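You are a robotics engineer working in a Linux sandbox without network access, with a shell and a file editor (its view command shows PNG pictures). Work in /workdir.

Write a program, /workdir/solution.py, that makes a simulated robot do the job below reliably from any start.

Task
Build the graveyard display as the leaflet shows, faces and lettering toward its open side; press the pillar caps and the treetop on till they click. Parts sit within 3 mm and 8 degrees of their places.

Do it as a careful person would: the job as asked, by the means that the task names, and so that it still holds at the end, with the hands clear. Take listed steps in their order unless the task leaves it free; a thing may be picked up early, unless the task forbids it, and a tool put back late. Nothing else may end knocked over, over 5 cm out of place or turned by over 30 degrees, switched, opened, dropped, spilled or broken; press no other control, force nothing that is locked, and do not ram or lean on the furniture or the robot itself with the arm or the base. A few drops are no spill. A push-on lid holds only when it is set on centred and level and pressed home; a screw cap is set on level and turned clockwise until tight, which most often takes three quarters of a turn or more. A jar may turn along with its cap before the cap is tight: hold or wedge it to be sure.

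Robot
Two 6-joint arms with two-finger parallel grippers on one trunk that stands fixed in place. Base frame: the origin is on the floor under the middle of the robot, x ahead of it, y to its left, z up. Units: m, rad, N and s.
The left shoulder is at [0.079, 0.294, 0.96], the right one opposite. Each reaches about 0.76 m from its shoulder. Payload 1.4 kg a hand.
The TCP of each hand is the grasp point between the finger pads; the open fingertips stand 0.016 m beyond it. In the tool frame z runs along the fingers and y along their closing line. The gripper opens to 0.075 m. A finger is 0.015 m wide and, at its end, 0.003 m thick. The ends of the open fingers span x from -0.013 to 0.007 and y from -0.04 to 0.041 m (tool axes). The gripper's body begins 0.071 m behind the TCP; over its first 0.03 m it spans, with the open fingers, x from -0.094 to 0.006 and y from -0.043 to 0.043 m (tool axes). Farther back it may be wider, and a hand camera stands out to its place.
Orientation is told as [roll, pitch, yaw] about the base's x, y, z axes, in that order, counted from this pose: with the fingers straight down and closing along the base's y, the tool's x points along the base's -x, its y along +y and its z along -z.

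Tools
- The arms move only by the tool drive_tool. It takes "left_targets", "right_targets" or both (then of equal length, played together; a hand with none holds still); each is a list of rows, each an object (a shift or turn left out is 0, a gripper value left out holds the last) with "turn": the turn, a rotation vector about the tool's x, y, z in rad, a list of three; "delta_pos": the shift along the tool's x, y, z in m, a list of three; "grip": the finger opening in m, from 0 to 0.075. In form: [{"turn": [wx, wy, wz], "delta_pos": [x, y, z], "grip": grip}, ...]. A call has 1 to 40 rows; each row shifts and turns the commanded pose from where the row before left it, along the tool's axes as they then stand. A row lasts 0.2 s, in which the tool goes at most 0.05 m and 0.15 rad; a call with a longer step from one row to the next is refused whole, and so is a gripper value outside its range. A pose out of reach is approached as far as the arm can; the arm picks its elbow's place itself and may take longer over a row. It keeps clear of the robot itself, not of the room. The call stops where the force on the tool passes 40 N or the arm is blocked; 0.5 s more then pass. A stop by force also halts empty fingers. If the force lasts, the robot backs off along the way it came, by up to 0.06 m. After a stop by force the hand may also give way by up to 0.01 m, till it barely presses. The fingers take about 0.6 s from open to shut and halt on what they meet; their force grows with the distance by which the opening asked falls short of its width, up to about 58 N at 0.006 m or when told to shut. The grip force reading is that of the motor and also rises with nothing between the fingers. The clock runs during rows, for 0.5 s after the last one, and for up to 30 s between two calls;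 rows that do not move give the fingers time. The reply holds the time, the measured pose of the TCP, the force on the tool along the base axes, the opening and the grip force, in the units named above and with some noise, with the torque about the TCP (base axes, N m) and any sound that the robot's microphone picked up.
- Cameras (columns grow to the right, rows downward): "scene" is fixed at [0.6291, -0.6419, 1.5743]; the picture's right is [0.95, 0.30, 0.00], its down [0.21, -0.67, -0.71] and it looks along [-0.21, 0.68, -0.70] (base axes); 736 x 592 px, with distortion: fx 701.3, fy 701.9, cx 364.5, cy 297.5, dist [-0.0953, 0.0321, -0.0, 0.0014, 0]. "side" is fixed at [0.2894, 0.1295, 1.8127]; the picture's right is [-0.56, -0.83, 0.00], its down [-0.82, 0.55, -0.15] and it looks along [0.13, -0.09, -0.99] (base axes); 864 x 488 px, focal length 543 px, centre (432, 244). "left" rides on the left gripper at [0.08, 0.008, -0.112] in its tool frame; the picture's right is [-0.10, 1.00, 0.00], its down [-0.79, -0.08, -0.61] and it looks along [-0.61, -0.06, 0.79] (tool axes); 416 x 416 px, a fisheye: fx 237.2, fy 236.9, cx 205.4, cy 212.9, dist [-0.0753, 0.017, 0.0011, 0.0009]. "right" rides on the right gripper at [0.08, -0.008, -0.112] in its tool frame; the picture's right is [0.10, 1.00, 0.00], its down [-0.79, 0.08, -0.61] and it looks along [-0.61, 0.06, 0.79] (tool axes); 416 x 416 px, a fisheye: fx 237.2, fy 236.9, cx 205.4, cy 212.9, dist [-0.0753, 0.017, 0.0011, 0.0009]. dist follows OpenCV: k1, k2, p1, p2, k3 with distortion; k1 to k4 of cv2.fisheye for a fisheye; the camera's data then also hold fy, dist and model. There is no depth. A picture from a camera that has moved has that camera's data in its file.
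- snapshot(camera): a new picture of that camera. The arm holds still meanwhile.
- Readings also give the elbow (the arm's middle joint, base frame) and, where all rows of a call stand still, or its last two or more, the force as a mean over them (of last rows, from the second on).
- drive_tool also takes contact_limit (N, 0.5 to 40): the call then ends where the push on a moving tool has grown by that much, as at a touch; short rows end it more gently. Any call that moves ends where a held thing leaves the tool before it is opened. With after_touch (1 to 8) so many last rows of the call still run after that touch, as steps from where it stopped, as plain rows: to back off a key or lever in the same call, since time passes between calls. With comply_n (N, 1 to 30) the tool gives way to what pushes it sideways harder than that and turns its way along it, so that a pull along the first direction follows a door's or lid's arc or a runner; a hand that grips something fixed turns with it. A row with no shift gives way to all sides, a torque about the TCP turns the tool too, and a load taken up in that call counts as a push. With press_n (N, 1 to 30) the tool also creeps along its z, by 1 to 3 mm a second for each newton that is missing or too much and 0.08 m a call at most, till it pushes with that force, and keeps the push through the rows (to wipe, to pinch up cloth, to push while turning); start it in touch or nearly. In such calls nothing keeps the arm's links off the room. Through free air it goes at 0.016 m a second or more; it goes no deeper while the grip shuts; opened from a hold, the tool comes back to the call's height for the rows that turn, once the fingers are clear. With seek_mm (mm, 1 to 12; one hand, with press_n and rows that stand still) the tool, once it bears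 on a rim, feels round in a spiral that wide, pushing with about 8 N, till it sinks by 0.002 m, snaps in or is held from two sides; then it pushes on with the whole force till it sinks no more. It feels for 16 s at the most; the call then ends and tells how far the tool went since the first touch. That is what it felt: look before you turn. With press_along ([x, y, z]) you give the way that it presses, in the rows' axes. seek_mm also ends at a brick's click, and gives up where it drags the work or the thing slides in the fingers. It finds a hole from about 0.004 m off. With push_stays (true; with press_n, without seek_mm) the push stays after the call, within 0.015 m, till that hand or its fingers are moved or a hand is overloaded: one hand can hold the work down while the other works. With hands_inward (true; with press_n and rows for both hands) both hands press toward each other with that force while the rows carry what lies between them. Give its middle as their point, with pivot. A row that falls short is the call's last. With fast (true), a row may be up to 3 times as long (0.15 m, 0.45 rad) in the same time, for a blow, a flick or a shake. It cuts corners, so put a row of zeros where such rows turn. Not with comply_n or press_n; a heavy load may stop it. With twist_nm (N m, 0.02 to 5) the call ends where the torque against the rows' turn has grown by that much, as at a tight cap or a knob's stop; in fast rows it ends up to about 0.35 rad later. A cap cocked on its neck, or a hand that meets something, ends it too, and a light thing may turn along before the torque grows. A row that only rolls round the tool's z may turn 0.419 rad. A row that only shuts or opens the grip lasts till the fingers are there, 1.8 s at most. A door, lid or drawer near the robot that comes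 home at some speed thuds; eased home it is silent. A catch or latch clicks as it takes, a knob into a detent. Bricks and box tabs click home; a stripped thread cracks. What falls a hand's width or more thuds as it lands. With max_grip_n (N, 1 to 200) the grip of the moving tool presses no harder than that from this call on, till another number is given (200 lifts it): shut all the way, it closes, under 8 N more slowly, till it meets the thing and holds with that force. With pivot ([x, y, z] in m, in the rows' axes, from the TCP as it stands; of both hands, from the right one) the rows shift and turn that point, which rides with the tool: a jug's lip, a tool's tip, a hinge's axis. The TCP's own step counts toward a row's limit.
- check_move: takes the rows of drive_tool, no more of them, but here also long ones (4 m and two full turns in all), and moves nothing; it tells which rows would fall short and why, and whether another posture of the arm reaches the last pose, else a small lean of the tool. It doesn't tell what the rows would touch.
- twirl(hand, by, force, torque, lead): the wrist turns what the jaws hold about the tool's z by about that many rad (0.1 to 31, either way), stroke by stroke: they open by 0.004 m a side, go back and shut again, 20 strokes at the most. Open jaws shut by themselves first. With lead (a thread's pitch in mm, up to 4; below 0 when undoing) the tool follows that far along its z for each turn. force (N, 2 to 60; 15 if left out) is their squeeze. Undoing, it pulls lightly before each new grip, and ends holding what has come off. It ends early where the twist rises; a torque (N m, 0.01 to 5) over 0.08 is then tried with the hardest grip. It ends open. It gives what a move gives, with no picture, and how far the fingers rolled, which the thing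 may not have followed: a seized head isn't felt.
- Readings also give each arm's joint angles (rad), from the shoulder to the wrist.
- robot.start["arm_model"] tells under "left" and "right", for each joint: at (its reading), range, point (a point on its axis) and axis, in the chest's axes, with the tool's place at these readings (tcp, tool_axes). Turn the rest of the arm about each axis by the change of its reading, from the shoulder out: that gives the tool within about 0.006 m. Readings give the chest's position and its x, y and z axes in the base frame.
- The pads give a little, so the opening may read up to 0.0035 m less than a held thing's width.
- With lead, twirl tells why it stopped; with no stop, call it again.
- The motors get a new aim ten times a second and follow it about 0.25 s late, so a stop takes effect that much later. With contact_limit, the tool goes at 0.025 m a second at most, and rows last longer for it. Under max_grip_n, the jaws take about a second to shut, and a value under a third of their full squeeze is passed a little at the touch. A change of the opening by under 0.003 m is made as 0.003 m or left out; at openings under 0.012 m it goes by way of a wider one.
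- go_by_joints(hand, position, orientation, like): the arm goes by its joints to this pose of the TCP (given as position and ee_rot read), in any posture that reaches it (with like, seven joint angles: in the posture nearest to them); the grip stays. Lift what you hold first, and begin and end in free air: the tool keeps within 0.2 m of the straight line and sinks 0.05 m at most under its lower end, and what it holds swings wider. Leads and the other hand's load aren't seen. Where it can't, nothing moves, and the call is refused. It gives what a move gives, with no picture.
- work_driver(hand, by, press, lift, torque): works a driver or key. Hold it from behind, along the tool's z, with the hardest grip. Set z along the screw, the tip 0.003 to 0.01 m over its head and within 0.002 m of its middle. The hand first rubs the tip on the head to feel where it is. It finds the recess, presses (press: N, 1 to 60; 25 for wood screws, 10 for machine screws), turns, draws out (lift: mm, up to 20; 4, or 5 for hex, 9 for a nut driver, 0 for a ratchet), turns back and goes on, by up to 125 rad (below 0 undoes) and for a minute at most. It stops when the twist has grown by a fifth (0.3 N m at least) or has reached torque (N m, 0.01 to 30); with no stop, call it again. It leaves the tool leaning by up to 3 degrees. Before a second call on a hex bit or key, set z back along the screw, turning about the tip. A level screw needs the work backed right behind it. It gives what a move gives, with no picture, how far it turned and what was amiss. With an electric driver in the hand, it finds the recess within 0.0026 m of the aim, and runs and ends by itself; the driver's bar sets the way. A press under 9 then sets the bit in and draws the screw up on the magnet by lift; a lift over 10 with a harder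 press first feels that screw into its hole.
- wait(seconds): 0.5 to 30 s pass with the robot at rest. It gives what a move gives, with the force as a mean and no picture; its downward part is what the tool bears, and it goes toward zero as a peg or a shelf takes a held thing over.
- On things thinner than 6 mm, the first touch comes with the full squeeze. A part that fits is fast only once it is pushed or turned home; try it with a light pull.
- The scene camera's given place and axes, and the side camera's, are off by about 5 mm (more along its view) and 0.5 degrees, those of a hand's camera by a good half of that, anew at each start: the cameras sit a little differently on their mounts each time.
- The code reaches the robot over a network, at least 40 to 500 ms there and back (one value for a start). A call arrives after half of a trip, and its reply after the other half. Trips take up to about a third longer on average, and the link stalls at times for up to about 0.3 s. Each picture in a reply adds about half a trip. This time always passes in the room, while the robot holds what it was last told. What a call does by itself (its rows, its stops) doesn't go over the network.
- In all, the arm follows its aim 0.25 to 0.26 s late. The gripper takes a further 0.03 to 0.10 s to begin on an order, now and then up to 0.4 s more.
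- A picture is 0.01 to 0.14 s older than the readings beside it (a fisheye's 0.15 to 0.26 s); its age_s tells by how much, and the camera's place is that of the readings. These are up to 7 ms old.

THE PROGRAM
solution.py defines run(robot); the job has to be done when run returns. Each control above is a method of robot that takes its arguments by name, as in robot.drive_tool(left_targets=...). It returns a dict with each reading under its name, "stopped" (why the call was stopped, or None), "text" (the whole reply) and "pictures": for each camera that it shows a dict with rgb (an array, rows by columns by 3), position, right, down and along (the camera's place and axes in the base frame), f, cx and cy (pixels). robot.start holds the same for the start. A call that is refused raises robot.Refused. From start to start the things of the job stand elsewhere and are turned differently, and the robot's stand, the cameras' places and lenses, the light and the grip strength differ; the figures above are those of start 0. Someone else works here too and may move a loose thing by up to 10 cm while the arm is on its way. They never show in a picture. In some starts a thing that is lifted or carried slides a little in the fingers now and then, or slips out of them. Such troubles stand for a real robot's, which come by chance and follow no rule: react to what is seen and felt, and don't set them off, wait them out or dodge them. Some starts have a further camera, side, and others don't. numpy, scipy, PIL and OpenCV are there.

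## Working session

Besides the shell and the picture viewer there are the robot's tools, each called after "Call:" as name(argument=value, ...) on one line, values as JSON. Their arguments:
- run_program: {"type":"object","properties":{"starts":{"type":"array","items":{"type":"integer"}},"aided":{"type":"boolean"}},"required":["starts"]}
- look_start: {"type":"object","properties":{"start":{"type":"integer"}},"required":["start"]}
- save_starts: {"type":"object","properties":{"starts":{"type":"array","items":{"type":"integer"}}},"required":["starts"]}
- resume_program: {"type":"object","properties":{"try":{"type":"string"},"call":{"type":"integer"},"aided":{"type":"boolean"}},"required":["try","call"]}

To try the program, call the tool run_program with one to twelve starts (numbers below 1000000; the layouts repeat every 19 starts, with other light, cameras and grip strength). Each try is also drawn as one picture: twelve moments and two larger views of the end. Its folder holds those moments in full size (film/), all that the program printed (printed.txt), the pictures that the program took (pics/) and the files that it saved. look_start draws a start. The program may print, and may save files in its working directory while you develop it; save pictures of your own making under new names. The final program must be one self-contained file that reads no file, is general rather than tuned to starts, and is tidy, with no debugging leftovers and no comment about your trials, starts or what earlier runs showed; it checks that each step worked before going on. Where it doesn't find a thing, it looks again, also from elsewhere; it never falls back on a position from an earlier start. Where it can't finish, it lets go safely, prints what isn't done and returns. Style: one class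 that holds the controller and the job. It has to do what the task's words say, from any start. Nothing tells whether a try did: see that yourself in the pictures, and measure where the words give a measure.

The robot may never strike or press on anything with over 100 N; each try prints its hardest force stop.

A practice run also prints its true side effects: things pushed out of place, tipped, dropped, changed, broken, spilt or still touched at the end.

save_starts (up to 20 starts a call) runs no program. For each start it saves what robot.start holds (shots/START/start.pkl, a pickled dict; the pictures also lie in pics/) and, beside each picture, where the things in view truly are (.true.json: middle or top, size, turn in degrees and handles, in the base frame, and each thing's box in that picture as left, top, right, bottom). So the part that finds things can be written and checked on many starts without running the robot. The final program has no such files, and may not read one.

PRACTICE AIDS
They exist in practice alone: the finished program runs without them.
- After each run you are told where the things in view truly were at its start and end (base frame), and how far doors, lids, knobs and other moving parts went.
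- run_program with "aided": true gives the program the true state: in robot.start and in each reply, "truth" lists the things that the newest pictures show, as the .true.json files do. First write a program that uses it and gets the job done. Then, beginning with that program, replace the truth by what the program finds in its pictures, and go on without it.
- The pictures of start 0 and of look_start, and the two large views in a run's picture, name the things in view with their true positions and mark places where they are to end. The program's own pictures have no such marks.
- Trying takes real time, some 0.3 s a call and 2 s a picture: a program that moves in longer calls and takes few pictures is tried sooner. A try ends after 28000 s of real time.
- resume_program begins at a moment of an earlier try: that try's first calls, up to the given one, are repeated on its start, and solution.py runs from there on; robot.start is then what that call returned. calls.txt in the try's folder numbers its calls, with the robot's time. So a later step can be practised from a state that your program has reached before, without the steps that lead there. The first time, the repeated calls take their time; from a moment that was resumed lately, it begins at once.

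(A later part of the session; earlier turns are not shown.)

View /workdir/tmp/a.png

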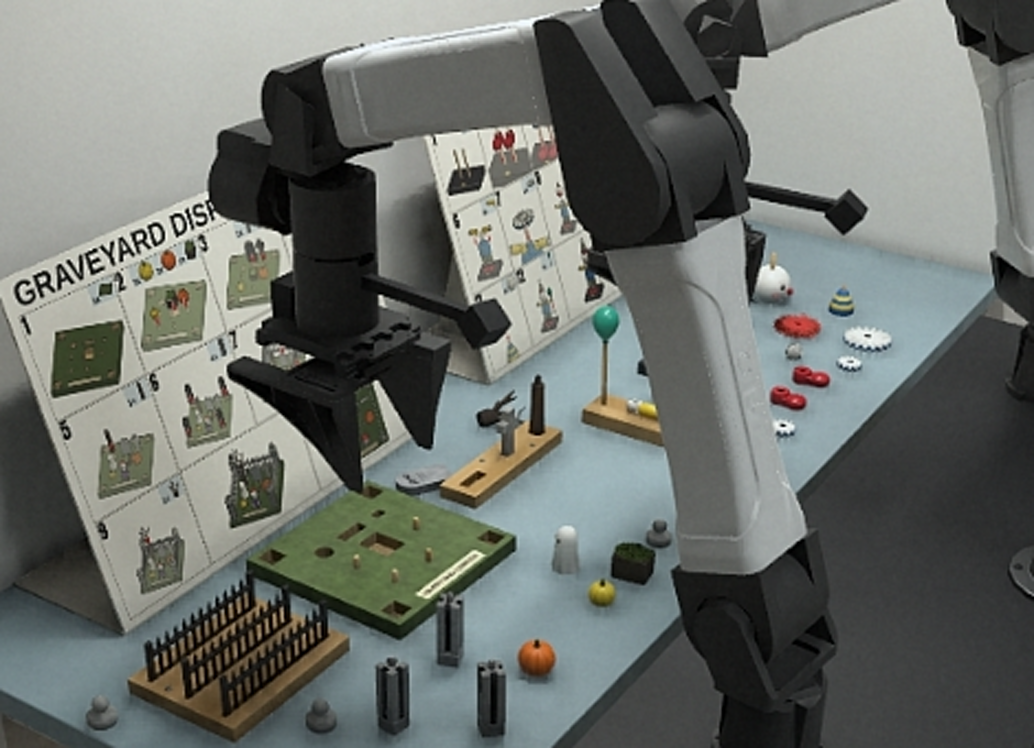

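```bash
cd /workdir; wc -l src/*; cat src/f_find.py
```

```text
   105 src/a_geometry.py
   121 src/b_shapes.py
   227 src/b_things.py
   283 src/c_vision.py
   172 src/c_vision2.py
   100 src/d_arms.py
   162 src/d_grasps.py
   366 src/e_core.py
   311 src/f_find.py
   265 src/g_plan.py
   361 src/h_handle.py
   220 src/i_job.py
  2693 total
    # ------------------------------------------------------------ finding things

    def survey(self):
        """Find the bench and everything on it, and learn the arms' flaws on the way."""
        for arm in self.arms:
            self.park(arm)
        views, need = [], None
        for arm in self.arms:
            views.append(self.overview(arm))
            self.find_leaflet(views)
            cells = self.ground(0.02)
            need = np.ones(len(cells))[:, None] * np.ones(len(SIDES)) if need is None else need
            views += islice(self.views_of(cells, need, [arm]), 7)
            self.find_leaflet(views)
            self.park(arm)
        self.discover(views, False)
        if any(thing.lost for thing in self.parts):
            self.discover(views, True)
        self.surveyed = True

    def overview(self, arm):
        """A view from high up in which the plinth and the bench are recognised."""
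        for number, (bearing, tilt) in enumerate(((-40, 25), (-25, 35), (-55, 25), (-35, 10))):
            place = arm_root(arm.side)[:3, 3] + rot_z(arm.side * bearing * DEG) @ (0.32, 0, 0.02)
            self.travel(arm, pose(place, hand_turn(arm.side * (bearing + 15) * DEG, tilt * DEG)), WIDE, 3)
            view = self.snapshot(arm)
            if number == 0:
                self.study_hand(view)
            if self.watch_plinth(view) and (not self.rack.lost or self.find_bench(view)):
                return self.observe(view, False)
        raise RuntimeError("the plinth and the bench are not in sight")

    def watch_plinth(self, view):
        """Track the plinth in a view, or look for it anew. Tells whether the view shows it."""
        if not self.plinth.lost:
            expect(view, self.scene(view, self.parts + [self.plinth]))
            if self.in_sight(view, self.plinth) < 1500:
                return False
            self.loosen(self.plinth, (0.1, 0.1, 0, 0, 0, 0.05))
            if self.track(view, self.plinth, (5, 5, 0, 0, 0, 3)):
                return True
        dots, self.plinth.lost = self.plinth.kind.dots, True
        expect(view, self.scene(view, self.parts))
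        grid = np.array([pose((x, y, TABLE)) for x in np.arange(0.24, 0.84, 0.03) for y in np.arange(-0.45, 0.5, 0.03)])
        starts = best_of([view], dots, grid, 1) @ FACE_SPINS[:18:6]
        place = best_of([view], dots, climb([view], dots, starts, sliding(25, 15), self.chance, 30), 1)
        place = best_of([view], dots, climb([view], dots, place @ FACE_SPINS[::18], tumbling(4, 2), self.chance, 40), 1)[0]
        gain, covered, _ = support([view], dots, place[None])[:, 0]
        if gain < 0.35 * covered or covered < 2500:
            return False
        self.reset(self.plinth, None, pose((*place[:2, 3], TABLE), rot_z(yaw_of(place))), (25, 25, 0, 0, 0, 4))
        self.plinth.lost = not self.track(view, self.plinth, (5, 5, 0, 0, 0, 3))
        return not self.plinth.lost

    def find_bench(self, view):
        """Find the table with its rack and stand, on which the plinth lies."""
        expect(view, self.scene(view))
        view.explained[:] = 0.5
        middle = self.where(self.plinth)[:3, 3]
        grid = np.array([pose(middle, rot_z(yaw * DEG)) @ pose((-x, -y, 0)) for yaw in range(-170, 0, 10)
                         for x in np.arange(0, 0.45, 0.03) for y in np.arange(-0.16, 0.06, 0.03)])
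        places = climb([view], LANDMARKS, best_of([view], LANDMARKS, grid, 6), sliding(15, 4), self.chance, 24)
        place = best_of([view], LANDMARKS, places, 1)
        gain, covered, _ = support([view], LANDMARKS, place)[:, 0]
        self.note("bench", place[0, :3, 3] * 1e3, yaw_of(place[0]) / DEG, gain, covered)
        if gain < 0.1 * covered:
            return False
        self.reset(self.rack, None, place[0], (5, 5, 0, 0, 0, 1.5))
        self.reset(self.stand, None, place[0] @ STAND_ON_BENCH, (6, 6, 0, 0, 0, 2))
        return True

    def find_leaflet(self, views):
        self.recall(views, [self.leaflet])
        starts = self.where(self.rack) @ np.array([pose((x, 0.095, 0)) for x in (0.14, 0.22)])
        places = climb(views, LEAFLET_FOOT, starts, sliding(20, 2), self.chance, 20, 10)
        self.reset(self.leaflet, None, best_of(views, LEAFLET_FOOT, places, 1)[0], (3, 3, 0, 0, 0, 1))

    def recall(self, views, without=()):
        """Bring earlier views up to date with what is known now."""
        for view in views:
            view.pose = self.where(self.rack) @ view.from_rack
            expect(view, self.scene(view, without))

    def observe(self, view, with_plinth=True):
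        """Learn from a view what it tells of the known things."""
        if with_plinth:
            self.watch_plinth(view)
        for holder in (self.rack, self.stand):
            self.adopt([view], self.seat_guesses([slot for slot in SLOTS if getattr(self, slot.base) is holder]))
            expect(view, self.scene(view, self.parts + [holder]))
            if self.in_sight(view, holder) > 1000:
                self.track(view, holder, (0, 0, 0, 0, 0, 0))
        self.notice_gaps(view)
        view.from_rack = self.relate(self.rack, view.arm.camera)[0]
        return view

    def ground(self, spacing):
        """A grid of points just above the table, the plinth, the rack and the stand."""
        grid = np.stack(np.meshgrid(np.arange(-0.122, 0.56, spacing), np.arange(-0.245, 0.245, spacing), [0], indexing="ij"), -1)
        points = apply(self.where(self.rack), grid.reshape(-1, 3))
        for holder in (self.plinth, self.rack, self.stand):
            body, local = holder.shape.solids[0].corners, apply(inverse(self.where(holder)), points)
            points[np.all(np.abs(local[:, :2]) < body.max(0)[:2], 1) & (not holder.lost), 2] = TABLE + body[:, 2].max()
        return points + Z * GROUND_RISE

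    def views_of(self, points, need, arms, near=0.22):
        """Yield views, each from where a camera sees most of the points from the sides that are still needed."""
        while True:
            options = [self.vantage(arm, points, need, near) for arm in arms]
            best = max(options, key=lambda option: option.worth * (1 if option.arm.parked else 1.3))
            if best.worth <= 0:
                return
            arm = best.arm
            need *= (1 - 0.85 * best.sights) * (1 - 0.4 * best.sights.max(1, keepdims=True))
            self.park(self.other(arm))
            self.travel(arm, best.tool, None if arm.held else WIDE, 3)
            yield self.observe(self.snapshot(arm))

    def vantage(self, arm, points, need, near):
        """The best of many random poses for an arm's camera."""
        count, chance = 1500, self.chance
        aims = points[chance.choice(len(points), count, p=need.sum(1) / need.sum())]
        bearings = np.arctan2(*(aims - arm.root.place[:3, 3]).T[1::-1]) + chance.normal(0, 0.9, count)
        angles = np.c_[bearings, -chance.uniform(-0.3, 0.9, count), chance.normal(0, 0.25, count)]
        tools = np.tile(np.eye(4), (count, 1, 1))
        tools[:, :3, :3] = Rotation.from_euler("ZYX", angles).as_matrix() @ DOWNWARD
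        rays = np.c_[chance.uniform(-0.5, 0.5, count), chance.uniform(-0.6, -0.1, count), np.ones(count)]
        rays *= (near * chance.uniform(0.7, 1.4, count) / np.linalg.norm(rays, axis=1))[:, None]
        tools[:, :3, 3] = aims - np.einsum("nij,nj->ni", tools[:, :3, :3], apply(arm.camera.place, rays))
        postures, strain = self.strain(arm, tools)
        lowest = TABLE + (0.095 if any(thing.lost for thing in self.things) else 0.04) + 0.05 * bool(arm.held)
        kept = np.flatnonzero((strain < 1.2) & (tools[:, 2, 3] > lowest))[:150]
        if len(kept):
            kept = kept[self.room_for(arm, postures[kept], WIDE, self.obstacles([arm.held]), False, horizon=0.03) > 0.022]
        if not len(kept):
            return Record(arm=arm, worth=0)
        blank, heights = self.blank_view(arm, np.eye(4), WIDE), self.heights([arm.held])
        blank.nearness = np.where(blank.usable, draw(arm.lens, [blank.hand], (0, 0, arm.lens.width, arm.lens.height), False)[0][0], 1e3).ravel()
        best = Record(arm=arm, worth=0)
        for tool in tools[kept]:
            camera = tool @ arm.camera.place
            _, distances, clear = glimpse(blank, apply(inverse(camera), points).T)
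            ways = (camera[:3, 3] - points) / distances[:, None]
            marks = points[:, None] + ways[:, None] * np.minimum(SIGHT_STEPS, distances[:, None])[..., None]
            clear &= np.all(heights[height_cells(marks)] < marks[..., 2], 1)
            sights = np.maximum(ways @ SIDES.T, 0) ** 3 * (clear * np.minimum(near / distances, 1) ** 2)[:, None]
            if np.sum(sights * need) > best.worth:
                best = Record(arm=arm, worth=np.sum(sights * need), tool=tool, sights=sights)
        return best

    def heights(self, without):
        """A map of how high the known things stand."""
        heights = np.zeros((HEIGHT_CELLS, HEIGHT_CELLS))
        for thing in self.things:
            if not thing.lost and thing not in without:
                points = apply(self.where(thing), thing.kind.points)
                np.maximum.at(heights, height_cells(points), points[:, 2])
        return heights

    def odd_sites(self, views, thorough):
        """Points of the ground over which the views show something that is not known: the middles of such spots, or all."""
        ground, totals = self.ground(0.003), 0
        points = np.vstack([ground, ground + Z * 0.025]) if thorough else ground
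        for view in views:
            panels = [Record(shape=thing.kind.bulk, place=inverse(view.pose) @ self.where(thing))
                      for thing in self.parts if thing.kind.name == "fence" and not thing.lost]
            barred = maximum_filter(draw(view.lens, panels, (0, 0, view.lens.width, view.lens.height), False)[1][0], 5).ravel()
            pixels, distances, clear = glimpse(view, apply(inverse(view.pose), points).T)
            vague = (barred[pixels] > 0) | (view.explained[pixels] == 0.75)
            weights = clear / np.maximum(distances, 0.2) ** 3
            totals = totals + weights * np.where(vague, [[0], [0.15]], [1 - view.explained[pixels], np.ones(len(points))])
        odd = (totals[0] > (0.6 if thorough else 0.8) * (totals[1] + 3)).reshape(1 + thorough, GROUND_COLUMNS, -1).any(0)
        odd = blurred(odd.astype(np.float32), 2.0)
        if not thorough:
            return thinned(ground[((odd == maximum_filter(odd, 5)) & (odd > 0.45)).ravel()], 0.008) - Z * GROUND_RISE
        ground, odd = ground.reshape(*odd.shape, 3)[::2, ::2].reshape(-1, 3), maximum_filter(odd, 5)[::2, ::2].ravel()
        return ground[[k for k in np.argsort(-odd)[:250] if odd[k] > 0.4]] - Z * GROUND_RISE

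    def missing(self, kind):
        return [thing for thing in self.parts if thing.kind is kind and thing.lost]

    def seat_guesses(self, seats):
        """Guesses that lost parts stand in those of the seats that are free."""
        guesses = []
        for seat in seats:
            base, kind = getattr(self, seat.base), seat.kind
            if self.missing(kind) and not base.lost and not self.occupant(seat) and all(name in self.seated for name in seat.on):
                spins = FACE_SPINS[::3] if kind.name in ("doll", "treetop") else FACE_SPINS[:1]
                guesses += [Record(kind=kind, place=self.seat_pose(seat) @ spin, weight=1.15, base=base,
                                   spreads=(0.4, 0.4, 1, 1.5, 1.5, 8 if len(spins) > 1 else 1)) for spin in spins]
        return guesses

    def occupant(self, seat):
        """The part that stands in or just over a seat, if any."""
        middle = apply(self.where(getattr(self, seat.base)), seat.place[:3, 3])
        for thing in self.parts:
            place = self.where(thing)
            if (thing.kind is seat.kind and not thing.lost and thing.parent not in self.arms
                    and norm((place[:3, 3] - middle) * [1, 1, 0.4]) < 0.008 and lean_of(place) < 30 * DEG):
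                return thing
        return None

    def site_guesses(self, views, kind, sites, ups):
        """Guesses that a part of this kind rests at one of the sites with one of these sides up (None for any)."""
        guesses, wanted = [], 4 + 3 * len(self.missing(kind))
        for up in ups:
            upright = up is kind.rests[0]
            if up is None:
                turns = Rotation.random(150, random_state=self.chance).as_matrix()
            else:
                turns = [rot_z(yaw * DEG) @ turn(least_turn(up, Z)) for yaw in np.arange(0, 360 / (kind.turns if upright else 1), 22.5)]
            places = np.array([pose(site) for site in sites])[:, None] @ np.array([resting(kind.shape, r, 0, 0, 0) for r in turns])
            gains, covered, _ = support(views, kind.dots, places.reshape(-1, 4, 4)).reshape(3, len(sites), -1)
            scores = np.maximum(gains, 0) ** 2 / (covered + 1)
            chosen = [k for k in np.argsort(-scores.max(1))[:wanted] if scores[k].max() > 0]
            if chosen:
                size = max(4, 0.2 * kind.shape.radius / MM)
                starts = places[chosen, scores[chosen].argmax(1)]
                ends = (climb(views, kind.dots, starts, tumbling(size, 14), self.chance, 40, 14) if up is None
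                        else climb(views, kind.dots, starts, sliding(size, 12), self.chance))
                spreads = (3, 3, 3, 10, 10, 10) if up is None else (2, 2, 0.1, 0.1, 0.1, 6) if upright else (2, 2, 1, 6, 6, 6)
                guesses += [Record(kind=kind, place=place, weight=0.7 if up is None else 1 if upright else 0.9, base=None,
                                   spreads=spreads) for place in ends]
        return guesses

    def discover(self, views, thorough, any_way=False):
        """Give the lost parts the poses that account best for what the known scene leaves unexplained.

        A quick search takes only plain cases of parts that rest as they usually do."""
        self.recall(views)
        self.adopt(views, self.seat_guesses(SLOTS))
        sites, guesses = self.odd_sites(views, thorough), self.seat_guesses(SEATS)
        for kind in KINDS.values():
            if self.missing(kind) and len(sites):
                usual = kind.rests[1:2] if kind.name == "treetop" else kind.rests[:1]
                guesses += self.site_guesses(views, kind, sites, kind.rests + [None] * any_way if thorough else usual)
        self.adopt(views, guesses, 0.2 if thorough else 0.45)

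    def adopt(self, views, guesses, share=0.2):
        """Accept the guesses that hold up, the best first."""
        accepted = 0
        for guess in guesses:
            guess.rated, guess.score = -1, np.inf
        while guesses:
            guess = guesses.pop(int(np.argmax([guess.score for guess in guesses])))
            kind, middle = guess.kind, apply(guess.place, guess.kind.shape.middle)
            if not self.missing(kind) or sum(other is kind and norm(middle - point) < 0.008 for other, point in self.mirages) > 1:
                continue
            if guess.rated < accepted:
                tables = [support([view], kind.dots, JITTERS @ guess.place) for view in views]
                guess.totals = sum(table[:, table[0].argmax()] for table in tables)
                guess.rated, guess.score = accepted, guess.weight * guess.totals[0]
                gain, covered, alike = guess.totals
                needed = kind.vivid * max(120, share * covered) if guess.base in (None, self.plinth) else 150 - min(covered, 130)
                guesses += [guess] * bool(gain > needed and alike > 0.45 * covered)
                continue
            if guess.base is None:
                guess.place = best_turned(views, kind, guess.place, self.chance)
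            thing = min(self.missing(kind), key=lambda thing: norm(self.where(thing)[:3, 3] - middle))
            self.reset(thing, guess.base, inverse(self.where(guess.base)) @ guess.place, guess.spreads)
            thing.faced = not kind.face
            self.note("found", thing, guess.totals)
            accepted += 1
            for view in views:
                expect(view, [Record(shape=kind.shape, place=inverse(view.pose) @ guess.place)], False)
                self.read_face(view, thing)

    def search(self, thing):
        """Look for a lost thing: first near where it was, then all over the bench."""
        thing.searches += 1
        cells = self.ground(0.02)
        distances = np.linalg.norm(cells[:, :2] - self.where(thing)[:2, 3], axis=1)
        need = np.exp(-0.5 * (distances / (0.06 * thing.searches ** 1.5)) ** 2)[:, None] * np.ones(len(SIDES)) + 1e-4
        views = []
        for view in islice(self.views_of(cells, need, self.arms), 1 + 2 * thing.searches):
            views.append(view)
            if not thing.lost:
                break
        if not self.plinth.lost:
            self.discover(views, True, thing.searches > 1)

    def read_face(self, view, thing):
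        """Gather what a view tells of where a thing's face is."""
        if not thing.faced:
            thing.signs += face_evidence(view, thing.kind, self.where(thing) @ FACE_SPINS)

    def inspect(self, thing):
        """Look at a thing from several sides, turning its model's face to where it most likely is, until that is plain."""
        middle = apply(self.where(thing), thing.shape.middle)
        options = np.arange(0, len(FACE_SPINS), 1 if thing.kind.name == "ghost" else len(FACE_SPINS) // 2)
        for view in islice(self.views_of((middle + Z * 0.02)[None], np.ones((1, len(SIDES))), self.arms, 0.17), 4):
            self.find_again(view, thing, (6, 6, 0.3, 0.5, 0.5, 10))
            expect(view, self.scene(view))
            self.read_face(view, thing)
            best = options[blurred(np.tile(thing.signs, 3)[None], 1.0)[0, len(FACE_SPINS) + options].argmax()]
            thing.place, thing.signs = thing.place @ FACE_SPINS[best], np.roll(thing.signs, -best)
            rivals = thing.signs[options[np.abs(wrap(options, len(FACE_SPINS))) > 9]]
            self.note("signs", thing.kind.name, best * 5, thing.signs[0], rivals.max())
            if thing.signs[0] > rivals.max() + 0.35 and (len(options) == 2 or thing.signs[0] > 0.3):
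                self.loosen(thing, (0.3, 0.3, 0, 0, 0, 6))
                thing.faced = self.track(view, thing, (2, 2, 0.3, 0.5, 0.5, 10))
                self.note("faced", thing.kind.name, yaw_of(self.where(thing)) / DEG)
                return

    def find_again(self, view, thing, slack):
        """Track a thing that the view must show."""
        if thing.lost or not self.track(view, thing, slack):
            self.mirages.append((thing.kind, apply(self.where(thing), thing.shape.middle)))
            self.lose(thing)
            raise RuntimeError(f"the {thing.kind.name} is not where it was")
```

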